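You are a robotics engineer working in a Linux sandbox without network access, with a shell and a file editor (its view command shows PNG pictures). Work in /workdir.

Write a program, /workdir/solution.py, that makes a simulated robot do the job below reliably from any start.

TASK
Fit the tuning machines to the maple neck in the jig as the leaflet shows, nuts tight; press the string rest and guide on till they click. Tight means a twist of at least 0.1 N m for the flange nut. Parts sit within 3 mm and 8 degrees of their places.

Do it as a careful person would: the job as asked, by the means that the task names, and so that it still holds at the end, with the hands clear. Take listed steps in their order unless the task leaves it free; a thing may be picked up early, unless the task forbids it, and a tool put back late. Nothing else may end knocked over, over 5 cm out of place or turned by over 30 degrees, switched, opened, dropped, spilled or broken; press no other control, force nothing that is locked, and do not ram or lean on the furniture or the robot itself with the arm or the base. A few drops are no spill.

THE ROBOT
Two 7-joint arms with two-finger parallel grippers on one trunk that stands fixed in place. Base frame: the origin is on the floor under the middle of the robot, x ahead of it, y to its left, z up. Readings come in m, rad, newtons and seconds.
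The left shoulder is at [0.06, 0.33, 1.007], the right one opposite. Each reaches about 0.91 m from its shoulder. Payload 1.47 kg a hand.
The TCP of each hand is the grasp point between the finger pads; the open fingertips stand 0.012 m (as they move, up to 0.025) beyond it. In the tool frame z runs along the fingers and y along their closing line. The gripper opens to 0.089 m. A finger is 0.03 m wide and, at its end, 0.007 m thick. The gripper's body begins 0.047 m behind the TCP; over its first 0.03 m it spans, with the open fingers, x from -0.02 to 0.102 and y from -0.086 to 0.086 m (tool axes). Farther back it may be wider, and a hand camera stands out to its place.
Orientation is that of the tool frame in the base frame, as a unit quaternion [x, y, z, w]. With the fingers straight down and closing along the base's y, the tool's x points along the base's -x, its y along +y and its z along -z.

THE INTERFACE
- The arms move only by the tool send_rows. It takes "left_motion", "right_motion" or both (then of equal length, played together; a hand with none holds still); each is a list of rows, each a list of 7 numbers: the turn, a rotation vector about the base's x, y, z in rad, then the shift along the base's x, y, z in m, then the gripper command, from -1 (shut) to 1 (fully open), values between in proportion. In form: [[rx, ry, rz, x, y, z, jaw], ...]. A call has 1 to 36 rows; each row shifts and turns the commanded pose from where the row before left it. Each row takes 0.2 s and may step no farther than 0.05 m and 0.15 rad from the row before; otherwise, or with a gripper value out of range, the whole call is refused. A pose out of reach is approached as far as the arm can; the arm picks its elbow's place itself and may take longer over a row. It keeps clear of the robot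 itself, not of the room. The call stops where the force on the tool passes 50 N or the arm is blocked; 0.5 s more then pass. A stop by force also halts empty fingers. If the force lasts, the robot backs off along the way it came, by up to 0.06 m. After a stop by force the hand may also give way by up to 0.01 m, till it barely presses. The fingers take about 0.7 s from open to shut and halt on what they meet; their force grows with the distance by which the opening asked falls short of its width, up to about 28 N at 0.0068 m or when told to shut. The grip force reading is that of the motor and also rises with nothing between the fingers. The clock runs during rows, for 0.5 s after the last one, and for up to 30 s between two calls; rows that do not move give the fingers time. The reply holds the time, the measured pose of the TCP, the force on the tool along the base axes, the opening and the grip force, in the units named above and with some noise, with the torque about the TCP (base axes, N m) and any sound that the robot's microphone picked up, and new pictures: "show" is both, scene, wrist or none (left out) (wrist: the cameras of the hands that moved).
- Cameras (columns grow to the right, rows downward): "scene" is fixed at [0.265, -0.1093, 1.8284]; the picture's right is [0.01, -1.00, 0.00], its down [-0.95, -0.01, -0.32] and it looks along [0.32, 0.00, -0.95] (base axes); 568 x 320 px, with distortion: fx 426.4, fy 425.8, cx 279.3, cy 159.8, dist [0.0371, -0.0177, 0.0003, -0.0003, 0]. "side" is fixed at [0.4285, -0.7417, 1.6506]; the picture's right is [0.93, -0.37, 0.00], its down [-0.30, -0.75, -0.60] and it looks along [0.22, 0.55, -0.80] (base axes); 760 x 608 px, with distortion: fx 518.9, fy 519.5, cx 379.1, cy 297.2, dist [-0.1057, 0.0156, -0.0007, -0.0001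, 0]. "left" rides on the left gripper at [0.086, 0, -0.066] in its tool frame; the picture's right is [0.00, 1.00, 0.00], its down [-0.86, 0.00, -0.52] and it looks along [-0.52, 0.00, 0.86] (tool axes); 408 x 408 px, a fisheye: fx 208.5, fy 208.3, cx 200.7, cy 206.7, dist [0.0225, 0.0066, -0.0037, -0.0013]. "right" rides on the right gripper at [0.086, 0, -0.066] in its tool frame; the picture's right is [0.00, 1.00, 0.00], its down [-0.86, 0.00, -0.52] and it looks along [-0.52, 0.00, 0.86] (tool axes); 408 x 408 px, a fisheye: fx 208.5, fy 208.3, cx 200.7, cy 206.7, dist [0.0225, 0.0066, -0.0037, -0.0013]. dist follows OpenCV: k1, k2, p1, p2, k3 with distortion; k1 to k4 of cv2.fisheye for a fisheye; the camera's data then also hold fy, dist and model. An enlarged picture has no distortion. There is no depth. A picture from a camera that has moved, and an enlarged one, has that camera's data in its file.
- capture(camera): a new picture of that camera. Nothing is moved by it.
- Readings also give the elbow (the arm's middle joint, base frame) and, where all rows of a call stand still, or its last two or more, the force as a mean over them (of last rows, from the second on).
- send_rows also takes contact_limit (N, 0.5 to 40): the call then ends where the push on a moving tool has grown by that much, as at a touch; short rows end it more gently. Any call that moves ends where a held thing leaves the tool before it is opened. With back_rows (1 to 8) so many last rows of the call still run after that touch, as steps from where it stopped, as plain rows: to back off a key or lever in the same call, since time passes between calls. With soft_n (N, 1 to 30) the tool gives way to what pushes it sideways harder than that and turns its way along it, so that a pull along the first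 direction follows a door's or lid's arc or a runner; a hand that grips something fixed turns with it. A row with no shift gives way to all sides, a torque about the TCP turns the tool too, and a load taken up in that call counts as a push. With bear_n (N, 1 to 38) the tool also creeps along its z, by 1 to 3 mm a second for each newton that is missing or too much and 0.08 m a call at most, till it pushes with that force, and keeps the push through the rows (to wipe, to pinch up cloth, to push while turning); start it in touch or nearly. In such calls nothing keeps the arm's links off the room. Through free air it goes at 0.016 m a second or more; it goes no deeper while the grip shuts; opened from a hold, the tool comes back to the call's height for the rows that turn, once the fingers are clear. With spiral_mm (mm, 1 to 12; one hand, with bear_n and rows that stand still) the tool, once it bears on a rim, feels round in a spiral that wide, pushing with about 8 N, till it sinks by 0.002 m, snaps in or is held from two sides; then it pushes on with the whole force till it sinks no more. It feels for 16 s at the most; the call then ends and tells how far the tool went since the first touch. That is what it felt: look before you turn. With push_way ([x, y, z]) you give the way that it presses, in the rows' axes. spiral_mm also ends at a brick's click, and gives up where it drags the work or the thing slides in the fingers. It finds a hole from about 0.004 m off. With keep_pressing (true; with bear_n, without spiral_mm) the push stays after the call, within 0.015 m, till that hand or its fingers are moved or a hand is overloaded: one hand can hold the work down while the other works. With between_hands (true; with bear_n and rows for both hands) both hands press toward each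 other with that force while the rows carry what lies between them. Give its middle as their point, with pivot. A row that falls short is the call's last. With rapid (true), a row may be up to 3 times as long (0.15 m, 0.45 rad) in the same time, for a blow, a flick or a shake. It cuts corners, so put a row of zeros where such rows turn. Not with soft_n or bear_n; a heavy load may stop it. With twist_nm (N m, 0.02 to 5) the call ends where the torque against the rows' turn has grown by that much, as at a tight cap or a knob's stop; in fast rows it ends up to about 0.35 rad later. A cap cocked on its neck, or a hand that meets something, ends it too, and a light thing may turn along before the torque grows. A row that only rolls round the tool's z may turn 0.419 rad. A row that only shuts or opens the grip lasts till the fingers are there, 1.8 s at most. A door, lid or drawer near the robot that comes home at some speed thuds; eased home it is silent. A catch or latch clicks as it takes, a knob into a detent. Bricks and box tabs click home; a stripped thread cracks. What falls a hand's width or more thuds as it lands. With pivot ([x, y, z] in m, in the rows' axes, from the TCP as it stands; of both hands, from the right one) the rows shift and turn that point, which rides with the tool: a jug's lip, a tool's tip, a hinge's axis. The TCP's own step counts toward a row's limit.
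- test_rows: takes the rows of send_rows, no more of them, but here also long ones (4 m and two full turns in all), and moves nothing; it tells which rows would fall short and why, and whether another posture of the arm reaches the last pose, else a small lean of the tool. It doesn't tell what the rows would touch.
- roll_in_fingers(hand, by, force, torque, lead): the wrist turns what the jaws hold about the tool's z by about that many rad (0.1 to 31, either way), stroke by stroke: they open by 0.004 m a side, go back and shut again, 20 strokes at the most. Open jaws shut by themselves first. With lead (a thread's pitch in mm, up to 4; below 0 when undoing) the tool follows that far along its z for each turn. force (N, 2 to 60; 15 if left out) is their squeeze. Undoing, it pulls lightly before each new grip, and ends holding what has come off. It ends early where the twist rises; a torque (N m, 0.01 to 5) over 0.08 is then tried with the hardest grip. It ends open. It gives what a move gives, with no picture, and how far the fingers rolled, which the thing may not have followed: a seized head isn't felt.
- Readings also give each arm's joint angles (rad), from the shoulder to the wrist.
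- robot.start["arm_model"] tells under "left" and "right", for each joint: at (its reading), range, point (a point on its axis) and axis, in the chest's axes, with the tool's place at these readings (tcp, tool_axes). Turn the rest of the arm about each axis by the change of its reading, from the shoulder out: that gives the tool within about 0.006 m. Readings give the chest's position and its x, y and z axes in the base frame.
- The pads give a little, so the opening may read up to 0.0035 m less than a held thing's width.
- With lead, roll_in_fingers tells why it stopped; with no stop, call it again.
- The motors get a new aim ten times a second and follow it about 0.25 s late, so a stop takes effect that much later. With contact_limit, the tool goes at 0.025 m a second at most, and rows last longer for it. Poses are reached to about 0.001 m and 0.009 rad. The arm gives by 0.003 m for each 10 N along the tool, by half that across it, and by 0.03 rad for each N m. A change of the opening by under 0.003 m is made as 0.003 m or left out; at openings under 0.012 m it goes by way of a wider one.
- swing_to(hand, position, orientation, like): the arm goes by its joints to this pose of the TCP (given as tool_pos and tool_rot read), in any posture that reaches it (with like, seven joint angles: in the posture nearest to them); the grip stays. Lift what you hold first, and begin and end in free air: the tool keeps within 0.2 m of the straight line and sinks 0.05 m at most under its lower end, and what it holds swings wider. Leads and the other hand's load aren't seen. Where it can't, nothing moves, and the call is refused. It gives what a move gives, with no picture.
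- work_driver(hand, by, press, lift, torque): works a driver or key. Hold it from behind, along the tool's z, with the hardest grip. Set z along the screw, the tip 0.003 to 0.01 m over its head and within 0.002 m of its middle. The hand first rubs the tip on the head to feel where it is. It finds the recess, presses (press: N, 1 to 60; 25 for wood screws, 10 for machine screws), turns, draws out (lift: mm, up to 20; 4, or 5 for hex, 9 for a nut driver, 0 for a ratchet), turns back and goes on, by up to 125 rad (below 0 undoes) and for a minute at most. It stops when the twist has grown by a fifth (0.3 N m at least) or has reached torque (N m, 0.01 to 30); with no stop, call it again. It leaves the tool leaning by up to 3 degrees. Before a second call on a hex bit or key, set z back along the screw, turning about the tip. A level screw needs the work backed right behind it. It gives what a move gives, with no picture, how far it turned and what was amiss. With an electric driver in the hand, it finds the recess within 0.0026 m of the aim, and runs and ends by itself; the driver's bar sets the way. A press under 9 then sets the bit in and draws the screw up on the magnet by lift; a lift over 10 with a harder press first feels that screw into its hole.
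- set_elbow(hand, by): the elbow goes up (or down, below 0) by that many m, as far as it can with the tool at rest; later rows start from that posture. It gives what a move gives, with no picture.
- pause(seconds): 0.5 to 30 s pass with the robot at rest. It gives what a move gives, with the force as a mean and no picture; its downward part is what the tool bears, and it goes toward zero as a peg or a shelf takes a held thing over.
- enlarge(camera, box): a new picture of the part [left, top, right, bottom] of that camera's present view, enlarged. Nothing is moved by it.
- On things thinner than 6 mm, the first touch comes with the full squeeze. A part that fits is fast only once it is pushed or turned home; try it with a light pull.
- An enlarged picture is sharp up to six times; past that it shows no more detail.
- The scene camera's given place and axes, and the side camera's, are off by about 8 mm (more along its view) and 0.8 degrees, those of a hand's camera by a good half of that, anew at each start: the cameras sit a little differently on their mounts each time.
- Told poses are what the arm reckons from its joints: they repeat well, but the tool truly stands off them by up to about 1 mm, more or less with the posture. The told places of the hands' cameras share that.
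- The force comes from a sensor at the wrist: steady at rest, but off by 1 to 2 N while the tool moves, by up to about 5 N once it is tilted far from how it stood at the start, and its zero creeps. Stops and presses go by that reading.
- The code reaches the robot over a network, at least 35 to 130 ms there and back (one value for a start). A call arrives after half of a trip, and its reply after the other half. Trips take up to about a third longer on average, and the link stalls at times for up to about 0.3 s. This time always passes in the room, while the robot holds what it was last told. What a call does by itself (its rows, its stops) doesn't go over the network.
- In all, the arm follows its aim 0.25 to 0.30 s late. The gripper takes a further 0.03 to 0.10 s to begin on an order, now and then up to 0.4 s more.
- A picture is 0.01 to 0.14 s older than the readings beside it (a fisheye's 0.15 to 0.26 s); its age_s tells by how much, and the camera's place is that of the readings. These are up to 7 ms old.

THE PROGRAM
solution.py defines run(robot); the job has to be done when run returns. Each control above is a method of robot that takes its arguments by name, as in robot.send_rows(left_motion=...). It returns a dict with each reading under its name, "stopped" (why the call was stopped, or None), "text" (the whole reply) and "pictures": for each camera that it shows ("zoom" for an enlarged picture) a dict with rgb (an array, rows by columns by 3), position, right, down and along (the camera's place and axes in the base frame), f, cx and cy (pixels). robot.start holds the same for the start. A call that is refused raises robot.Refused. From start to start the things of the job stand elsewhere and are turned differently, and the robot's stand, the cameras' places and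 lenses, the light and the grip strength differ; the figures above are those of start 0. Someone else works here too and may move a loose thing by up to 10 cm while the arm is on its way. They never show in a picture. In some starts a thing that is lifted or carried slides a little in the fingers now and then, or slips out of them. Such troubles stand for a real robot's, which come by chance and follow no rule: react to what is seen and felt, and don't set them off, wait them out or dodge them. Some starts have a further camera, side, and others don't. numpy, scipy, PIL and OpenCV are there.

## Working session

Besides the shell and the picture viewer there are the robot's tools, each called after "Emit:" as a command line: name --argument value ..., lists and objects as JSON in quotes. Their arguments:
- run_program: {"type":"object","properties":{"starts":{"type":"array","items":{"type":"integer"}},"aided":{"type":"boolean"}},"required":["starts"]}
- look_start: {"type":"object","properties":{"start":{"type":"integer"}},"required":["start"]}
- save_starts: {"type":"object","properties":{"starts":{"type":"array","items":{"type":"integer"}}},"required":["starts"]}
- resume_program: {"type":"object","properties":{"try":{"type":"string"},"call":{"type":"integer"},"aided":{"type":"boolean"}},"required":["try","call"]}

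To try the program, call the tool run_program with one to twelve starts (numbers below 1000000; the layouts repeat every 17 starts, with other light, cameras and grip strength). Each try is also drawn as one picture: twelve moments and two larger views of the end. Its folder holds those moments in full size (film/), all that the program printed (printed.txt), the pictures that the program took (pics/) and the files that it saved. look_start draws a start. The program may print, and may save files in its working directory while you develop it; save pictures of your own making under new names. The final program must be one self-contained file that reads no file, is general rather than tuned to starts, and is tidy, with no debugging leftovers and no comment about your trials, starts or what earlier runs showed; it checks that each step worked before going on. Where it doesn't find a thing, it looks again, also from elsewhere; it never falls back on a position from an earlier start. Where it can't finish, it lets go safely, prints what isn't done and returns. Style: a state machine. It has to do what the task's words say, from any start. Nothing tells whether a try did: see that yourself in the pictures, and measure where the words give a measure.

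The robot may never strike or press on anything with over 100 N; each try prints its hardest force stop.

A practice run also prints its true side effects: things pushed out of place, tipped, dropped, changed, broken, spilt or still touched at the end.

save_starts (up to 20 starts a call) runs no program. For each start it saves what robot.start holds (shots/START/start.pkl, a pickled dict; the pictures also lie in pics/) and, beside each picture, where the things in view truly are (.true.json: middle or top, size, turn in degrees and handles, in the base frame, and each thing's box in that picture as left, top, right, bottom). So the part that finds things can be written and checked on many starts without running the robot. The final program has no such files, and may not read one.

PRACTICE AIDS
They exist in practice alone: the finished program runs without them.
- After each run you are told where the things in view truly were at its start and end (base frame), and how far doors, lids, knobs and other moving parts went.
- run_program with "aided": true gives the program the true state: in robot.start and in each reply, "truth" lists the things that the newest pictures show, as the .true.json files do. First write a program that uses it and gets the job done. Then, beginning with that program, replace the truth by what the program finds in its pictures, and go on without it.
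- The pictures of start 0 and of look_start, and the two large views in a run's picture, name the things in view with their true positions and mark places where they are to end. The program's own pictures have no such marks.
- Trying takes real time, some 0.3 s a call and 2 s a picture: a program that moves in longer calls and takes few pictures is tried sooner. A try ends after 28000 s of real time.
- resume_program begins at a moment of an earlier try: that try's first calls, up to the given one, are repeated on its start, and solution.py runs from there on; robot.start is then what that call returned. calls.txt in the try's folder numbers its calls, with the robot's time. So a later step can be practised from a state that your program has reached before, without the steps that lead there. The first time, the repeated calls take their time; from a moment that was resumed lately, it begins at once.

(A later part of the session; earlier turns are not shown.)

```bash
cd /workdir; cat src/40_bench.py
```

```text
# ---------------------------------------------------------------- the bench

JIG_BESIDE_NECK = Pose(vec(133, 0, -11))
BOARD_UNDER_JIG = Pose(vec(-55, -100, -15))
VANTAGES = vec(0, 335), vec(45, 290), vec(-10, 380)
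ANY_YAW = range(0, 360, 15)
PASSING_HEIGHT, SWINGING_HEIGHT = 0.095, 0.11
LEEWAY = 8 * MM
FLOOR = 8 * MM
DRAG = 30


class Bench:
    """What is known of the things on the bench, and the moves that find, fetch and put down loose parts."""

    def __init__(self, robot):
        self.left, self.right = Arm(robot, 'left'), Arm(robot, 'right')
        self.neck = self.jig = self.board = None
        self.loose, self.fitted = [], []
        self.doubted, self.blocked = [], []
        self.reference, self.mat, self.vain_searches = [], None, 0

    # ---- getting about

    def travel(self, arm, goal):
        arm.travel(goal, self.jig.p[2] + PASSING_HEIGHT)

    def carry(self, arm, goal, leeway=LEEWAY):
        """Takes what the arm holds to over the goal, by the way along which it would have least far to fall.

        Near anything tall the hand goes by feel, since a part that has slid in the fingers hangs lower than reckoned.
        """
        kind, hold = arm.held
        relief = Relief(self.board, self.fixtures() + [part.placed for part in self.loose + self.fitted])
        walls, roof, ground = relief.spread(0.025), relief.spread(leeway), relief.spread(-6 * MM)
        unseen = TUNER.points[:, 2].max() if self.missing(TUNERS) > (kind is TUNERS) else FLOOR
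        roof.heights = np.maximum(roof.heights, self.board.p[2] + unseen) + leeway
        held = hold.inverse()(kind.shape.points[::5])
        body = np.r_[held, whole_hand(kind.width).points]
        start, end = arm.aim, Pose([*goal.p[:2], arm.aim.p[2]], goal.R)

        def route(*vias):
            stops = start, righted(start), *vias, righted(end), end
            poses = [start] + [pose for a, b in zip(stops, stops[1:]) for pose in arm.path(a, b, 0.02)]
            lifts, rows = np.array([-roof.gap(pose(body)) for pose in poses]), np.arange(len(poses))
            lifts[0], lifts[-1] = max(lifts[0], 0.0), max(lifts[-1], goal.p[2] - end.p[2])
            lifts = (lifts - 12 * MM * (abs(rows - rows[:, None]) - 1).clip(0)).max(1)
            return [pose.raised(lift) for pose, lift in zip(poses, lifts)]

        def risk(poses):
            return sum(1 + (ground.gap(pose(held)) / 0.025) ** 2 for pose in poses)

        vias = [Pose([*self.board(vec(x, y))[:2], end.p[2]], righted(end).R) for x in range(-95, 96, 30) for y in range(170, 451, 35)]
        poses = min([route()] + [route(via) for via in vias if arm.reaches(via.raised(0.06))], key=risk)
        log('carry', len(poses), risk(poses), np.array([ground.gap(pose(held)) for pose in poses[::2]]).round(3) * 1e3)
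        clear = list(itertools.takewhile(lambda pose: walls.under(pose(held)).max() < self.board.p[2] + 13 * MM, poses[1:]))
        arm.follow(arm.path(start, poses[0], 0.015) + poses[:1] + clear, guarded=poses[1 + len(clear):])

    def descend(self, arm, goal):
        """Comes down to the goal from above, feeling for anything in the way; returns the hand's load in free air."""
        if arm.held:
            self.carry(arm, goal.raised(2 * MM))
        else:
            self.travel(arm, goal.raised(np.clip(self.jig.p[2] + PASSING_HEIGHT - goal.p[2], 0.0, 0.05)))
        load = arm.load
        if arm.touch(goal, 5.0, 3 * MM, hold=2):
            self.blocked.append(goal)
            log('blocked', (arm.pose.p - goal.p) * 1e3, arm.read('force'))
            raise Trouble(f'something is in the way of the {arm.side} hand')
        return load

    def retire(self, arm, goal):
        """Goes half of the way to a goal high above the bench and swings the rest."""
        if norm(goal.p - arm.pose.p) > 5 * MM or angle_between(goal.R, arm.pose.R) > 3.0:
            start = arm.aim.raised(max(0.0, self.jig.p[2] + SWINGING_HEIGHT - arm.aim.p[2]))
            poses = arm.path(righted(start), goal) or [goal]
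            self.travel(arm, poses[len(poses) // 2])
            arm.swing(goal)

    def park(self, arm):
        self.retire(arm, Pose(arm.shoulder + vec(340, 0, 80), pointing(180)))

    def use(self, arm):
        """Gets the other arm out of this one's way."""
        self.park(self.right if arm is self.left else self.left)
        return arm

    def hand_for(self, pose):
        """The left arm if it reaches the pose with ease, else whichever reaches it better."""
        return self.use(max(self.left, self.right, key=lambda arm: min(arm.slack(pose.raised(0.04)), 12 * MM)))

    # ---- choosing a hold

    def fixtures(self):
        return [(NECK, self.neck), (NESTS, self.jig), (PLATE, self.jig), (BOARD, self.board)]

    def known(self):
        return [part for part in self.loose + self.fitted if part.sure]

    def obstacles(self, but=None):
        return np.concatenate([pose(shape.points) for shape, pose in self.fixtures()]
                              + [part.points[::3] for part in self.loose + self.fitted if part is not but])

    def effort(self, arm, opening, tool, points):
        """How awkward it is for the arm to stand at that pose with its jaws so far open; infinite if it cannot."""
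        if not (arm.reaches(tool) and arm.reaches(tool.raised(self.jig.p[2] + SWINGING_HEIGHT - tool.p[2]))):
            return np.inf
        room = arm.clearance(tool, opening, points) - 0.6 * MM
        if room <= 0.0:
            return np.inf
        corners = (self.board.inverse() @ tool)(np.concatenate(hand_solids(opening)))
        overhang = (corners - BOARD_HALF)[corners[:, 2] < 0.06, :2].max(initial=0.025) - 0.025
        setbacks = sum(norm(tool.p - pose.p) < 3 * MM and angle_between(tool.R, pose.R) < 6.0 for pose in self.blocked)
        return (arm.winding(tool) / 110) ** 2 + 2 * MM / room + overhang / (3 * MM) + 3 * setbacks

    def bound_for(self, arm, part, holds, places):
        """Those holds with which the arm can set the part on one of the places, with that effort added."""
        points = self.obstacles(but=part)
        holds = [(hold, cost + min(self.effort(arm, part.kind.opening, place @ hold, points) for place in places))
                 for hold, cost in holds]
        return [(hold, cost) for hold, cost in holds if cost < np.inf]

    def choose(self, arm, part, holds):
        """The least effort with which the arm takes the part, and the hold for that."""
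        best, points = (np.inf, None), self.obstacles(but=None if part.stray else part)
        for hold, cost in sorted(holds, key=lambda way: way[1]):
            if cost < best[0]:
                cost += self.effort(arm, part.kind.opening, part.pose @ hold, points)
                best = (cost, hold) if cost < best[0] else best
        return best

    def handiest(self, arm, places):
        """That one of the places on which the arm most easily sets what it holds."""
        (kind, hold), points = arm.held, self.obstacles()
        return min(places, key=lambda place: self.effort(arm, kind.opening, place @ hold, points))

    # ---- looking for parts

    def missing(self, kind):
        """How many parts of that kind are neither fitted nor known to lie about."""
        return kind.count - sum(part.kind.name == kind.name for part in self.fitted + self.loose)

    def doubts(self, kind, spot):
        """How often a part of that kind has been sought at that spot in vain."""
        return sum(name == kind.name and norm((spot - other)[:2]) < 8 * MM for name, other in self.doubted)

    def look_out(self, vantage):
        """Brings the left hand's camera high over a point of the board."""
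        self.retire(self.use(self.left), self.left.viewpoint(self.board(vantage), 0.30, 8))

    def overview(self):
        """Whole pictures that between them show the loose parts, the jig and the table round them."""
        self.look_out(VANTAGES[0])
        self.left.grip(FULL_OPENING)
        views = [self.left.look()]
        for vantage, winding in (VANTAGES[0], 90), (vec(50, 70), 0):
            self.left.go(self.left.viewpoint(self.board(vantage), 0.30, 8, winding))
            views.append(self.left.look())
        return views

    def survey(self):
        """Looks over the end of the board where the loose parts lie; strays are kept in mind."""
        self.look_out(VANTAGES[self.vain_searches % len(VANTAGES)])
        survey = Survey([self.left.look(self.board(vec(x, y)), 0.097) for x in (-75, 75) for y in (260, 410)], self.board)
        self.mat = survey.hue
        self.loose = [part for part in self.loose if part.stray and self.doubts(part.kind, part.pose.p) < 2]
        for part in self.loose:
            survey.claim(part)
        for kind in TUNERS, NUTS, RESTS, GUIDES:
            refuted = [spot for name, spot in self.doubted if name == kind.name and self.doubts(kind, spot) > 1]
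            self.loose += survey.find(kind, self.missing(kind) * (3 if kind is GUIDES else 1), refuted)
        log('survey', [sum(p.kind is k for p in self.loose) for k in (TUNERS, NUTS, RESTS, FLAT_RESTS, GUIDES)])
        return survey

    def landing(self, view, point):
        """Where the line of sight through a point meets the neck, the jig, the board or the table."""
        spots = np.array([view.cast(point, self.board.p[2] + z * MM) for z in range(55, -11, -1)])
        return spots[np.argmax(spots[:, 2] <= Relief(self.board, self.fixtures()).under(spots))]

    def look_round(self, kind, spot):
        """Pictures of a spot from above and from two sides, without the known parts of that kind."""
        arm, views = self.use(self.left), []
        poses = [arm.viewpoint(spot, 0.19, angle, winding) for angle in (0, 28, -18) for winding in (0, 70, -70)]
        poses = [pose for pose in poses if arm.reaches(pose.raised(0.02))]
        arm.grip(FULL_OPENING)
        for _ in poses[:3]:
            taken = np.array([view.camera.p for view in views])
            self.travel(arm, max(poses, key=lambda pose: norm(taken - pose(arm.mount.p)).min()) if views else poses[0])
            views.append(arm.look(spot, kind.radius + SEARCH_RADIUS + 5 * MM))
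        alike = [part.placed for part in self.known() if part.kind.name == kind.name]
        return [view.without(alike).behind((NECK, self.neck.raised(-2 * MM)), *alike) for view in views]

    def look_down(self, kind, spot):
        """The best fit of a part that stands or lies in any way near a spot."""
        ground = Relief(self.board, [(NECK, self.neck), (PLATE, self.jig), (BOARD, self.board)])
        spot = np.r_[spot[:2], ground.under(spot)]
        views = self.look_round(kind, spot)
        if not views:
            return Part(kind, upright(spot), 0.0)
        log('spot', kind.name, len(views), self.board.inverse()(spot) * 1e3, self.mat)
        seen = identify(views, kind, spot, ground, self.mat)
        log('look down', seen.kind.name, seen.merit, self.board.inverse() @ seen.pose, 'gap', ground.gap(seen.points) * 1e3)
        for view in views:
            show(view, seen.placed)
        if seen.pose.tilt < 8.0 and abs(seen.pose.p[2] - self.board.p[2]) < 3 * MM:
            return Part(seen.kind, upright([*seen.pose.p[:2], self.board.p[2]], seen.pose.yaw), seen.merit)
        return seen

    def make_out(self, kind, spot):
        """Looks down at a spot, and once more at what it shows if that is neither clearly the part nor clearly not."""
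        seen = self.look_down(kind, spot)
        if 0.72 < seen.merit / kind.sure < 1.1:
            return max(seen, self.look_down(kind, seen.middle), key=merit_of)
        return seen

    def look_closely(self, arm, part):
        """What a picture from close by makes of a standing part."""
        yaw = arm.facing(part.pose.p) - part.pose.yaw
        hovers = [part.pose.raised(0.05) @ part.kind.hold(yaw, pitch) for pitch in (0, 10, 20, -10, -20, 30)]
        self.travel(self.use(arm), next((pose for pose in hovers if arm.reaches(pose.raised(0.03))), hovers[-1]))
        view = arm.look(part.middle, part.kind.radius + 14 * MM)
        seen = inspect(view, part, self.board)
        log('inspect', seen.kind.name, 'flat' * (seen.kind is FLAT_RESTS), part.merit, seen.merit, self.board.inverse() @ seen.pose)
        show(view, seen.placed)
        return seen

    def confirm(self, arm, part):
        """Makes sure of a part and its pose: from close by, and from several sides if it is a stray or there is a doubt."""
        seen = Part(part.kind, part.pose, 0.0) if part.stray else self.look_closely(arm, part)
        self.loose = [other for other in self.loose if other is not part and norm(other.pose.p - seen.pose.p) > 14 * MM]
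        if not seen.sure or self.doubts(part.kind, part.pose.p):
            seen = max(seen, self.make_out(part.kind, part.middle), key=merit_of)
        if not seen.sure:
            self.doubted += [(part.kind.name, part.pose.p)] * 2
            raise Trouble(f'the {part.kind.name} is not where it seemed to be')
        return self.note(seen)

    def note(self, seen):
        """Keeps a part in mind, in place of whatever else was less surely seen there."""
        self.loose = [part for part in self.loose if part.sure or norm(seen.points - part.middle).min() > 10 * MM] + [seen]
        return seen

    def leads(self, kind, survey):
        """Where a lost part may be: where the bench has changed, and where the survey showed something like one."""
        changed = [(size, self.landing(after, spot)) for before, after in zip(self.reference, self.overview())
                   for size, spot in changes(before, after, self.board, [part.placed for part in self.known()])]
        log('hunt', [(size, (self.board.inverse()(spot) * 1e3).round().tolist()) for size, spot in changed])
        return ([spot for _, spot in sorted(changed, key=lambda change: -change[0])[:8]]
                + [part.pose.p for part in survey.find(kind, 3, strictness=0.5)])

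    def hunt(self, kind, survey):
        """Follows up the leads, the fresh ones first, till one shows a part of that kind."""
        searched = []
        for spot in sorted(self.leads(kind, survey), key=lambda spot: self.doubts(kind, spot)):
            if all(norm((spot - other)[:2]) > 0.6 * SEARCH_RADIUS for other in searched):
                searched.append(spot)
                seen = self.make_out(kind, spot)
                if seen.sure:
                    return self.note(seen)
                self.doubted.append((kind.name, spot))
        return None

    def pick_out(self, kind, effort=lambda part: 0.0):
        """Surveys the loose parts and returns the handiest of that kind; strays come first."""
        def rank(part):
            return (-12.0 if part.stray else min(effort(part), 20.0) - 8 * part.merit) + 30 * self.doubts(kind, part.pose.p)

        survey = self.survey()
        found = self.hunt(kind, survey) if self.missing(kind) > 0 else None
        parts = [part for part in self.loose if part.kind.name == kind.name]
        if not parts:
            self.doubted, self.vain_searches = [], self.vain_searches + 1
            raise Trouble(f'no {kind.name} is to be seen')
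        part = min(parts, key=rank)
        return part if part is found and part.stray else self.confirm(self.left, part)

    # ---- handling parts

    def take(self, arm, part, hold):
        """Grips the part and lifts it a little."""
        self.doubted.append((part.kind.name, part.pose.p))
        if hold is None:
            raise Trouble(f'the {part.kind.name} cannot be got at')
        kind, tool = part.kind, part.pose @ hold
        self.use(arm).grip(kind.opening)
        unladen = self.descend(arm, tool)
        if norm(arm.pose.p - tool.p) > 0.8 * MM:
            arm.settle(tool, 0.6 * MM)
        width = arm.grip(0.0)
        log('take', kind.name, 'width', width * 1e3, 'winding', arm.winding(tool), 'lean', 180 - tool.tilt, 'miss', (arm.pose.p - tool.p) * 1e3)
        if not -3 * MM < width - kind.width < 4.5 * MM:
            raise Trouble(f'the {kind.name} is not between the fingers')
        miss = part.pose.inverse()(arm.pose.p) - hold.p
        arm.rise(4 * MM)
        log('weight', arm.load - unladen)
        if arm.load - unladen > 1.8:
            arm.go(tool)
            raise Trouble(f'the fingers hold something heavier than the {kind.name}')
        arm.held = kind, hold.shifted(miss - hold.R[:, 1] * (miss @ hold.R[:, 1]))
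        self.doubted.pop()
        self.loose.remove(part)

    def put_down(self, arm, places=None):
        """Sets what the arm holds on a free spot of the mat; places gives a spot's poses for it, with their costs."""
        (kind, hold), points = self.use(arm).held, self.obstacles()

        def as_held(spot):
            turns = [turn('z', yaw) if hold.tilt > 140.0 else pointing(yaw) @ hold.R.T for yaw in ANY_YAW]
            return [(kind.resting(spot, R), 0.0) for R in turns]

        tall = points[points[:, 2] > self.board.p[2] + 2 * MM]
        spots = [self.board(vec(x, y)) for x in range(-100, 101, 20) for y in range(225, 431, 20)]
        spots.sort(key=lambda spot: 0.1 * norm(spot - arm.pose.p)
                   - min(norm((tall - spot)[:, :2]).min(), kind.radius + 25 * MM))
        for spot in spots:
            options = [(cost + self.effort(arm, kind.opening, place @ hold, points), place)
                       for place, cost in (places or as_held)(spot)
                       if norm((tall - place(kind.middle))[:, :2]).min() > 0.9 * kind.radius]
            effort, place = min(options, key=lambda option: option[0], default=(np.inf, None))
            if effort < np.inf:
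                break
        else:
            raise Trouble(f'there is no room to put the {kind.name} down')
        goal = place @ hold
        self.carry(arm, goal, LEEWAY if places else 4 * LEEWAY)
        arm.touch(goal.raised(-4 * MM), slow=30 * MM)
        log('put down', kind.name, self.board.inverse() @ place, (arm.pose.p - goal.p) * 1e3)
        if arm.pose.p[2] - goal.p[2] > 30 * MM:
            self.blocked.append(goal)
            raise Trouble(f'the {kind.name} does not come down on the mat')
        arm.release()
        arm.rise(0.05)
        self.loose.append(Part(kind, place))
        return place

    def places_for(self, taker, holds):
        """A function that gives the upright poses on a spot, each with the taker's effort for its best hold there."""
        def cost(place):
            return min((cost + (taker.winding(place @ hold) / 110) ** 2 for hold, cost in holds
                        if taker.reaches((place @ hold).raised(0.04)) and taker.slack(place @ hold) > 0.025), default=np.inf)

        return lambda spot: [(upright(spot, yaw), cost(upright(spot, yaw))) for yaw in ANY_YAW]

    def shift(self, part, taker, holds):
        """Moves a part with the left hand from where it is awkward to get to a better spot."""
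        (beyond, out), yaws = beyond_edge(self.board, part.pose.p), ANY_YAW
        if part.kind in RESTS.guises:
            part.kind, yaws = FLAT_RESTS, (90, 270)
        elif part.kind is NUTS and part.pose.p[2] < self.board.p[2] - MM and beyond < 15 * MM:
            part.pose = upright([*part.pose(vec(z=4.5))[:2], self.board.p[2] - BOARD_THICKNESS], part.pose.yaw)
            yaws = [heading(out) - part.pose.yaw + yaw for yaw in (0, 180)]
        _, hold = self.choose(self.left, part, part.kind.holds(yaws, offsets=(-12, -10, -8, 8, 10, 12)))
        if hold is None:
            return self.drag(part)
        self.take(self.left, part, hold)
        self.put_down(self.left, self.places_for(taker, holds))

    def rescue_holds(self, part):
        """A stray as the jaws can take it across its axis, and the holds for that, the cheaper the better they right it."""
        part.kind = kind = CROSSWISE_RESTS if part.kind is FLAT_RESTS else part.kind
        ground, waists = Relief(self.board, self.fixtures()), part.pose(kind.waists)
        axis, corners = (waists[1] - waists[0]) / norm(waists[1] - waists[0]), np.concatenate(hand_solids(kind.opening))
        holds = []
        for yaw in heading(axis) + np.array(ANY_YAW):
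            skew = abs(pointing(yaw)[:, 1] @ axis)
            for waist, pitch, offset, depth in itertools.product(
                    waists, (0, -16, 16, 30), (0, -7, 7, -12, 12), (2, 4, 8)) if skew < 0.2 else ():
                tool = Pose(waist, pointing(yaw, pitch)) @ Pose(vec(offset, 0, depth) - finger_reach(kind.width) * UP)
                if ground.gap(tool(corners)) > 0.8 * MM:
                    hold = part.pose.inverse() @ tool
                    tilt = kind.righting(hold)[1]
                    holds.append((hold, tilt / 8 + 8 * (tilt > 40) + abs(pitch) / 10 + abs(offset) / 8 + 8 / depth + 15 * skew))
        return part, holds

    def drag(self, part):
        """Draws a part that the jaws cannot get round toward open ground, with the shut fingers' tips on its top."""
        arm, points, others = self.left, part.points, self.obstacles(but=part)
        top = points[points[:, 2] > points[:, 2].max() - 2 * MM].mean(0)
        hindrances = KDTree(others[others[:, 2] > points[:, 2].min() + 2 * MM])
        tools = [fingertips(top, yaw) @ Pose(vec(offset)) for yaw in ANY_YAW for offset in (0, -11, 11)]
        tools = [tool for tool in tools if self.effort(arm, 0.0, tool, others) < np.inf]

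        def cost(shift):
            room = np.mean([min(hindrances.query(points[::9] + share * shift)[0].min(), 12 * MM) for share in (0.2, 0.5, 1.0)])
            return (max(beyond_edge(self.board, top + shift)[0] + 0.02, 0.0) - room) / MM

        self.doubted.append((part.kind.name, part.pose.p))
        shifts = sorted((turn('z', way) @ vec(DRAG) for way in ANY_YAW), key=cost)
        for shift in shifts[2 * self.doubts(part.kind, part.pose.p) - 2:][:12]:
            efforts = [max(self.effort(arm, 0.0, tool.shifted(share * shift), others) for share in (0, 0.5, 1)) for tool in tools]
            if min(efforts, default=np.inf) < np.inf:
                break
        else:
            raise Trouble(f'the {part.kind.name} cannot be got at')
        tool = tools[np.argmin(efforts)]
        self.use(arm).grip(0.0)
        self.travel(arm, tool.raised(0.014))
        arm.touch(tool.raised(-5 * MM), slow=19 * MM)
        log('drag', self.board.inverse() @ part.pose, shift @ self.board.R * 1e3, 'touch', (arm.pose.p - tool.p) * 1e3)
        arm.send(arm.path(arm.aim, arm.aim.shifted(shift), 3 * MM), bear_n=4, soft_n=6, push_way=DOWNWARD)
        log('dragged', (arm.pose.p - tool.p) @ self.board.R * 1e3, arm.read('force'))
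        self.loose.remove(part)
        arm.rise(0.04)

    def rescue(self, part):
        """Takes a stray up and sets it on the mat: on its foot, or else so that it can be tipped onto that next."""
        arm = self.left
        _, hold = self.choose(arm, *self.rescue_holds(part))
        if hold is None or self.doubts(part.kind, part.pose.p) % 3 == 2:
            return self.drag(part)
        self.take(arm, part, hold)
        pitch, tilt = part.kind.righting(hold)
        log('rescue', 'hold', hold, 'pitch', pitch, 'tilt', tilt)
        windings = (-90, 90) if tilt > 40 and pitch < 0 else [winding for winding in range(-90, 91, 15) if abs(winding) + pitch < 91]
        self.put_down(arm, lambda spot: [(part.kind.resting(spot, pointing(arm.facing(spot) + winding, pitch) @ hold.R.T), 0.0)
                                         for winding in windings])

    def fetch(self, arm, part, holds, places=()):
        """Takes a part up with a hold that suits one of the places; tells if it has, or has only made it easier to get."""
        kind = part.kind
        if part.stray:
            self.rescue(part)
            return False
        holds = self.bound_for(arm, part, holds, places) if places else holds
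        if not holds:
            raise Trouble(f'the place of the {kind.name} is out of reach')
        effort, hold = self.choose(arm, part, holds)
        log('fetch', kind.name, 'effort', effort, 'least', min(cost for _, cost in holds))
        off_mat = abs(part.pose.p[2] - self.board.p[2]) > MM or part.pose.tilt > 5.0
        if off_mat or effort > min(cost for _, cost in holds) + 9.0:
            self.shift(part, arm, holds)
            return False
        if arm is self.right:
            part = self.confirm(arm, part)
            _, hold = self.choose(arm, part, holds if part.kind is kind else [])
        self.take(arm, part, hold)
        return True

    def present(self, arm, place, height, radius):
        """Brings the held part that high over its place and corrects the hold by a close picture, which it returns."""
        kind, hold = arm.held
        self.descend(arm, (place @ hold).raised(height))
        tool = Pose(arm.pose.p, (place @ hold).R)
        expected = tool @ hold.inverse()
        view = arm.look((expected(kind.middle) + place(kind.middle)) / 2, radius)
        seen, merit = locate(view, kind.shape, [expected], 2.5 * MM, kind.freedom)
        log('held', kind.name, merit, expected.inverse() @ seen, 'width', arm.opening * 1e3)
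        show(view, (kind.shape, seen))
        if merit < 0.35:
            raise Trouble(f'the {kind.name} has shifted in the fingers')
        arm.held = kind, seen.inverse() @ tool
        return view.behind((kind.shape, seen))
```

```bash
cd /workdir; cat src/45_spanner.py; sed -n 1,330p src/50_job.py
```

```text
# ---------------------------------------------------------------- turning a nut

THREAD_PITCH = 1 * MM
TIGHT = 0.1
STROKES = (0, 240), (6, 120), (10, 60), (14, 60), (18, 60), (24, 60)    # the tool's pitch and its turn, in degrees


class Spanner:
    """A hand that screws a nut down to its seat stroke by stroke, leaning where it must to reach."""

    def __init__(self, arm, nut, seat):
        self.arm, self.nut, self.seat = arm, nut, seat
        self.middle = arm.facing(nut.pose.p)
        for self.pitch, self.span in STROKES:
            self.hold = NUTS.hold(0, self.pitch).raised(0.0 if self.pitch else 0.5 * MM)
            ends = [self.at(self.middle + side * (self.span / 2 + 30)).raised(24 * MM) for side in (-1, 1)]
            if min(map(arm.slack, ends)) > 4 * MM:
                break

    @property
    def gap(self):
        return self.nut.pose.p[2] - self.seat

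    @property
    def yaw(self):
        return self.middle + wrap(self.arm.aim.yaw - self.middle)

    @property
    def start(self):
        """The yaw, across two flats, at which the next stroke begins."""
        limit = self.middle + self.span / 2
        return limit + wrap(self.nut.pose.yaw + 30 - limit, 60)

    def at(self, yaw):
        return upright(self.nut.pose.p, yaw) @ self.hold

    def arc(self, end, fast):
        """The poses that turn the tool about the nut's axis to that yaw."""
        count = int(np.ceil(np.radians(abs(end - self.yaw)) / (0.41 if fast and not self.pitch else 0.14)))
        poses = [self.at(yaw) for yaw in np.linspace(self.yaw, end, count + 1)[1:]]
        return poses if self.pitch else [Pose(self.arm.aim.p, pose.R) for pose in poses]

    def twist(self):
        """The torque about the nut's axis, as a mean at rest."""
        self.arm.call('pause', seconds=0.5)
        lever = self.arm.pose.p - self.nut.pose.p
        return (self.arm.read('wrist_torque') + np.cross(lever, self.arm.read('force')))[2]

    def engage(self):
        """Brings the open jaws down round the nut."""
        self.arm.go(self.at(self.start).raised(0.02))
        if self.arm.touch(self.at(self.start), 5.0):
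            raise Trouble('the fingers do not get round the nut')
        self.arm.settle(self.at(self.start))

    def strain(self, idle):
        """Turns on by small steps till the twist has twice stood well over what is asked; tells whether it is tight."""
        twists = [0.0, 0.0]
        while len(twists) < 16 and sorted(twists)[-2] < 1.35 * TIGHT:
            self.arm.send([self.at(self.yaw - 2.0)])
            twists.append(self.twist() - idle)
        log('strain', np.array(twists[2:]) * 100, 'idle', idle * 100, 'gap', self.gap * 1e3, 'width', self.arm.opening * 1e3)
        return sorted(twists)[-2] > 1.1 * TIGHT

    def stroke(self):
        """Goes back for a new grip, turns the nut and lets go; tells whether it has come tight."""
        arm, start = self.arm, self.start
        arm.send(self.arc(start, fast=True) + [self.at(start)])
        idle = self.twist()
        if not 13 * MM < arm.grip(0.0) < 17 * MM:
            raise Trouble('the nut is not between the fingers')
        tight = arm.send(self.arc(start - self.span, fast=self.gap > 1.5 * MM), twist_nm=0.08) and self.strain(idle)
        arm.grip(NUTS.opening)
        sunk = min(self.gap, (start - self.yaw) / 360 * THREAD_PITCH)
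        self.nut.pose = upright(self.nut.pose.p - sunk * UP, self.yaw - 30)
        return tight

    def tighten(self):
        self.engage()
        for _ in range(round((self.gap / THREAD_PITCH + 2) * 360 / self.span)):
            if self.stroke():
                break
        else:
            raise Trouble('the nut does not come tight')
        if self.gap > 1.5 * MM:
            raise Trouble('the nut jams before it is down')
        self.arm.rise(0.03)


# ---------------------------------------------------------------- the job

NECK_ON_JIG = Pose(vec(z=26))
NECK_OVER_JIG = 73 * MM
NECK_HOLD = Pose(vec(0, -240, 14.2), pointing(-90))
HEEL_HOLD = Pose(vec(0, -430, 22), pointing(-90))
CRADLE_PLACE = Pose(vec(0, -500, 0))
PIN_PLACE = Pose(vec(0, -66.3, 0))
SLOT_PLACE = Pose(vec(0, -97.8, 6))
FRETBOARD_PLACE = Pose(vec(0, -116, 11))
FLAT_IN_UPRIGHT = Pose(vec(0, -2.8, 5.8), [[-1, 0, 0], [0, 0, 1], [0, 1, 0]])
LOOSE_NUT_HEIGHT = 6 * MM
PATIENCE = 40


class Job(Bench):
    """The state machine: each state is a method that returns the next one, or raises Trouble."""

    def __init__(self, robot):
        super().__init__(robot)
        self.troubles = Trouble, robot.Refused
        self.empty_nests, self.bare_posts, self.loose_nuts = list(range(6)), list(range(6)), []
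        self.neck_fitted = self.rest_fitted = self.guide_fitted = False
        self.neck_home, self.rest_top, self.rest_turns = None, None, 0
        self.resume = None

    # ---- finding the work

    def glimpses(self):
        """Whole pictures from both hands: first from where they are, then from other places."""
        yield from (self.left.look(), self.right.look())
        for x, yaw in itertools.product((0.45, 0.55), (180, 120, 240)):
            self.right.go(Pose([x, -0.15, 1.1], pointing(yaw)))
            yield self.right.look()

    def find_work(self):
        for view in self.glimpses():
            match, guess = find_headstock(view, np.arange(0.69, 0.88, 0.03))
            if match < 0.25:
                continue
            self.jig = guess @ JIG_BESIDE_NECK
            self.use(self.left).go(self.left.viewpoint(guess.p, 0.22, 10))
            match, self.neck = find_headstock(self.left.look(guess.p, 0.085), guess.p[2] + np.arange(-0.04, 0.041, 0.01))
            if match > 0.5:
                return self.calibrate_left
        raise Trouble('the neck is nowhere to be seen')

    def calibrate(self, arm):
        """Finds where the arm's camera really sits, by the holes seen from all round and a touch on the jig."""
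        sightings = []
        for winding, distance, angle in ((-120, 0.13, 10), (-60, 0.17, 30), (0, 0.13, 10), (0, 0.17, 30),
                                         (60, 0.13, 10), (120, 0.17, 30)):
            self.travel(arm, arm.viewpoint(self.neck.p, distance, angle, winding))
            view = arm.look(self.neck.p, 0.065)
            seen, merit = fit_holes(view, self.neck, 16 * MM)
            if merit > 0.5:
                sightings.append((view, seen))
        if len(sightings) < 5:
            raise Trouble('the holes do not show clearly')
        arm.mount, neck, miss = fit_mount(sightings, CAMERA_MOUNT, self.neck)
        if miss > 0.4 * MM:
            raise Trouble('the sightings of the holes disagree')
        jig = neck @ JIG_BESIDE_NECK
        spot = max((fingertips(jig(vec(x, y)), jig.yaw + 180) for x, y in ((-40, 70), (-30, -110))), key=arm.slack)
        arm.grip(0.0)
        self.travel(arm, spot.raised(22 * MM))
        if not arm.touch(spot.raised(-22 * MM), slow=44 * MM):
            raise Trouble("the jig's plate is not where it should be")
        error = arm.pose.p[2] - spot.p[2]
        arm.rise(0.05)
        arm.mount, self.neck, self.jig = arm.mount.raised(-error), neck.raised(error), jig.raised(error)
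        log('calibrated', arm.side, (arm.mount.p - CAMERA_MOUNT.p) * 1e3, 'miss', miss * 1e3, 'n', len(sightings), self.neck, 'error', error * 1e3)

    def calibrate_left(self):
        self.calibrate(self.use(self.left))
        return self.calibrate_right

    def calibrate_right(self):
        self.calibrate(self.use(self.right))
        return self.find_jig

    def find_jig(self):
        self.see_nests(self.look_at_nests(), 20 * MM)
        self.board, self.neck_home = self.jig @ BOARD_UNDER_JIG, self.neck
        self.reference = self.overview()
        return self.take_tuner

    def farthest(self, indices):
        """That one of the nests, or posts, which lies farthest from the left shoulder, if no stray is in its way."""
        def rank(index):
            place = self.nest(index).p
            return all(norm((part.points - place)[:, :2]).min() > 0.02 for part in self.loose), norm(place - self.left.shoulder)

        return max(indices, key=rank)

    # ---- the tuners

    def nest(self, index):
        return self.jig @ upright(POSTS[index] * MM, -90 * np.sign(POSTS[index][0]))

    def look_at_nests(self, winding=0.0):
        arm, point = self.use(self.left), self.jig(vec(z=15))
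        self.travel(arm, arm.viewpoint(point, 0.19, 22, winding))
        return arm.look(point, 0.072)

    def see_nests(self, view, radius):
        """Takes the jig's place from a picture of the nests."""
        jig, merit = locate(view.behind(*[part.placed for part in self.fitted]), NESTS, [self.jig], radius, PLANAR)
        log('nests', merit, self.jig.inverse() @ jig)
        show(view, (NESTS, jig))
        if merit < 0.4:
            raise Trouble('the nests do not show clearly')
        self.jig = upright(jig.p, self.jig.yaw + 0.3 * wrap(jig.yaw - self.jig.yaw))

    def take_tuner(self):
        def places():
            return [self.nest(self.farthest(self.empty_nests))]

        arm, holds = self.left, TUNERS.holds(range(-190, 11, 10))
        part = self.pick_out(TUNERS, lambda part: self.choose(arm, part, self.bound_for(arm, part, holds, places()))[0])
        return self.seat_tuner if self.fetch(arm, part, holds, places()) else self.take_tuner

    def seat_tuner(self):
        arm, index = self.left, self.farthest(self.empty_nests)
        for _ in range(2):
            self.present(arm, self.nest(index), 12 * MM, 38 * MM)
            self.see_nests(arm.look(self.jig.p, 0.06).behind((TUNER, arm.pose @ arm.held[1].inverse())), 3 * MM)
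            goal = self.nest(index) @ arm.held[1]
            arm.settle(goal.raised(8 * MM))
            if arm.feel_in(goal, 2.5 * MM):
                arm.release()
                self.empty_nests.remove(index)
                self.fitted.append(Part(TUNERS, self.nest(index)))
                arm.rise(0.04)
                return self.check_nests
            arm.rise(0.02)
        raise Trouble('the tuner does not go into its nest')

    def seated(self, view, index):
        """Whether the picture shows a tuner sitting in that nest."""
        nest = self.nest(index)
        others = [part.placed for part in self.fitted if norm(part.pose.p - nest.p) > 0.02]
        seen, merit = locate(view.behind(*others), TUNER, [nest], 3 * MM, PLANAR)
        log('  seated', index, merit, nest.inverse() @ seen)
        return merit > 0.45 and norm(seen.p - nest.p) < 2 * MM and angle_between(seen.R, nest.R) < 6.0

    def check_nests(self):
        unseen = [index for index in range(6) if index not in self.empty_nests]
        for winding in 0, 60, -60:
            view = self.look_at_nests(winding)
            self.see_nests(view, 6 * MM)
            unseen = [index for index in unseen if not self.seated(view, index)]
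            if not unseen:
                break
        self.empty_nests += unseen
        self.fitted = [Part(TUNERS, self.nest(index)) for index in range(6) if index not in self.empty_nests]
        return self.take_tuner if self.empty_nests else self.sight_jig

    # ---- the neck

    def sight_jig(self):
        """Takes the jig's direction from the far end of its plate."""
        arm, cradle = self.use(self.right), self.jig @ CRADLE_PLACE
        self.travel(arm, arm.viewpoint(cradle.p, 0.22, 15))
        view = arm.look(cradle.p, 0.095)
        seen, merit = locate(view, PLATE_END, [cradle], 15 * MM, SLIDING)
        log('plate end', merit, cradle.inverse() @ seen, heading(self.jig.p - seen.p) - 90.0)
        show(view, (PLATE_END, seen))
        if merit > 0.5:
            self.jig = upright(self.jig.p, heading(self.jig.p - seen.p) - 90.0)
        return self.take_neck

    def watch(self, point):
        """Brings the left hand's camera over a point, high enough for the neck to pass under it."""
        self.travel(self.left, self.left.viewpoint(np.r_[point[:2], self.jig.p[2]], 0.23, 5))

    def track_neck(self, expected):
        """The neck's pose as the left hand's camera sees it, near where it is expected."""
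        view = self.left.look(expected.p, 0.06)
        neck, merit = locate(view.linear(), HOLES, [expected.raised(z * MM) for z in (0, -4, 4, -8, -14, -20)], 6 * MM, FREE)
        log('track', merit, self.jig.inverse() @ neck, rotvec(neck.R) * 57.3, self.right.read('force'))
        show(view, (HOLES, neck))
        if merit < 0.5:
            raise Trouble('the neck is not where it should be')
        return neck

    def find_neck(self):
        """Looks whether the neck still lies where it did, and else where it does."""
        self.watch(self.neck.p)
        match, guess = find_headstock(self.left.look(self.neck.p, 0.12), self.neck.p[2] + np.arange(-0.02, 0.021, 0.01))
        if match < 0.25:
            raise Trouble('the neck is nowhere to be seen')
        seen, merit = fit_holes(self.left.look(guess.p, 0.06), guess, 8 * MM)
        log('neck', match, merit, self.neck.inverse() @ seen)
        if merit < 0.5:
            raise Trouble('the holes do not show clearly')
        if norm(seen.p - self.neck.p) > 4 * MM or angle_between(seen.R, self.neck.R) > 2.0:
            self.neck = seen

    def grip_neck(self):
        arm, tool = self.right, self.neck @ NECK_HOLD
        arm.grip(NECKS.opening)
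        self.descend(arm, tool)
        width = arm.grip(0.0)
        log('neck width', width * 1e3, (arm.pose.p - tool.p) * 1e3, arm.pose.yaw - tool.yaw)
        if abs(width - NECKS.width) > 3 * MM:
            raise Trouble('the neck is not between the fingers')
        arm.held = NECKS, NECK_HOLD

    def lift_neck(self):
        arm = self.right
        arm.go(arm.aim.raised(0.012), step=0.006)
        arm.go(Pose([*arm.aim.p[:2], (self.jig @ arm.held[1]).p[2] + NECK_OVER_JIG], arm.aim.R), step=0.012)

    def steer_neck(self, height):
        """The tool's pose that brings the held neck, as a picture shows it now, that high over the jig."""
        arm, goal = self.right, self.jig.raised(height)
        seen = self.track_neck(arm.pose @ arm.held[1].inverse())
        arm.held = NECKS, seen.inverse() @ arm.pose
        if angle_between(seen.R, goal.R) > 1.5:
            return goal @ arm.held[1]
        return Pose(arm.pose.p + goal.p - seen.p, arm.aim.R)

    def take_neck(self):
        self.use(self.left)
        self.find_neck()
        self.grip_neck()
        self.lift_neck()
        self.right.go(self.steer_neck(NECK_OVER_JIG), step=0.02)
        return self.lower_neck

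    def lower_neck(self):
        arm = self.right
        self.watch(self.jig.p)
        for height in 66, 64:
            arm.settle(self.steer_neck(height * MM))
        for height in 56, 48, 40:
            if arm.touch(self.steer_neck(height * MM), 12.0, hold=3):
                raise Trouble('the neck does not go over the posts')
        seat = Pose([*arm.pose.p[:2], (self.jig @ NECK_ON_JIG @ arm.held[1]).p[2]], arm.aim.R)
        arm.touch(seat.raised(-1 * MM), 12.0, 20 * MM, hold=2)
        log('neck down', (arm.pose.p - seat.p) * 1e3, arm.read('force'))
        if arm.pose.p[2] - seat.p[2] > 8 * MM:
            raise Trouble('the neck does not come down over the posts')
        arm.release()
        self.neck = self.jig @ NECK_ON_JIG
        arm.rise(0.05)
        return self.centre_heel

    def centre_heel(self):
        """Shuts the jaws on the neck near its heel, which brings that to the middle of the cradle."""
        arm, tool = self.use(self.right), self.neck @ HEEL_HOLD
        arm.grip(0.076)
        self.descend(arm, tool)
        width = arm.grip(0.0)
        log('heel', width * 1e3, (arm.pose.p - tool.p) * 1e3, arm.read('force'))
        arm.grip(0.076)
        arm.rise(0.04)
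        return self.check_neck

    def check_neck(self):
        """Feels whether the fretboard has come down at both ends; if not, the neck is taken off again."""
        arm, highest = self.use(self.right), 0.0
        arm.grip(0.0)
        for y in -470, -150:
            spot = fingertips(self.neck(vec(0, y, 11)), 180)
            self.travel(arm, spot.raised(0.022))
            arm.touch(spot.raised(-4 * MM), slow=26 * MM)
            log('fretboard at', y, (arm.pose.p - spot.p) * 1e3)
            highest = max(highest, arm.pose.p[2] - spot.p[2])
            arm.rise(0.02)
        if highest > 2 * MM:
            self.grip_neck()
            self.put_neck_back()
            return self.check_nests
        self.neck_fitted, self.reference = True, self.overview()
        return self.take_nut

    def put_neck_back(self):
        """Lays the held neck beside the jig again."""
        arm, home = self.right, self.neck_home @ self.right.held[1]
        self.lift_neck()
        arm.go(Pose([*home.p[:2], arm.aim.p[2]], home.R), step=0.02)
        arm.touch(home.raised(-2 * MM), 10.0, 20 * MM)
        arm.release()
        self.neck = self.neck_home
        arm.rise(0.05)

    # ---- the nuts

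    def post(self, index):
        return self.neck @ Pose(POSTS[index] * MM)

    def take_nut(self):
        part, holds = self.pick_out(NUTS), NUTS.holds(range(30, 360, 60), offsets=(-7, 7))
        places = [upright(self.post(self.farthest(self.bare_posts)).p, yaw) for yaw in ANY_YAW]
        return self.set_nut if self.fetch(self.left, part, holds, places) else self.take_nut

    def aim_at(self, arm, shape, point, height, radius):
        """Brings the held part over a post or pin near that point; returns the tool's pose with the part at its foot."""
        place = self.handiest(arm, [upright(point, yaw) for yaw in ANY_YAW])
        view = self.present(arm, place, height, radius)
        seen, merit = locate(view, shape, [place], 2.5 * MM, SLIDING)
        log('post or pin', merit, (seen.p - point) * 1e3)
        show(view, (shape, seen))
        return (seen if merit > 0.45 else place) @ arm.held[1]

    def set_nut(self):
        arm, index = self.left, self.farthest(self.bare_posts)
        goal = self.aim_at(arm, POST, self.post(index).p, 23 * MM, 24 * MM)
        arm.settle(goal.raised(20 * MM))
        if not arm.feel_in(goal.raised(LOOSE_NUT_HEIGHT), 3 * MM):
            raise Trouble('the nut does not go over its post')
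        nut = Part(NUTS, (goal @ arm.held[1].inverse()).raised(LOOSE_NUT_HEIGHT))
        arm.release()
        self.bare_posts.remove(index)
        self.loose_nuts.append((index, nut))
        self.fitted.append(nut)
        arm.rise(0.03)
        return self.take_nut if self.bare_posts else self.tighten_nut

    def see_nut(self, spanner, post):
        """Takes the nut's place on its post from a close picture; tells whether one shows it."""
        arm, nut = spanner.arm, spanner.nut
        trials = [upright(post.p, yaw).raised(spanner.gap) for yaw in range(0, 60, 6)]
        for side in 0, 50, -50:
            self.travel(arm, spanner.at(spanner.middle + side).raised(post.p[2] + 0.034 - nut.pose.p[2]))
            view = arm.look(post(vec(z=10)), 0.02)
            seen, merit = locate(view.behind((POST, post)), NUT, trials, 2.5 * MM, PLANAR)
            log('nut on post', arm.side, spanner.pitch, merit, post.inverse() @ seen)
```

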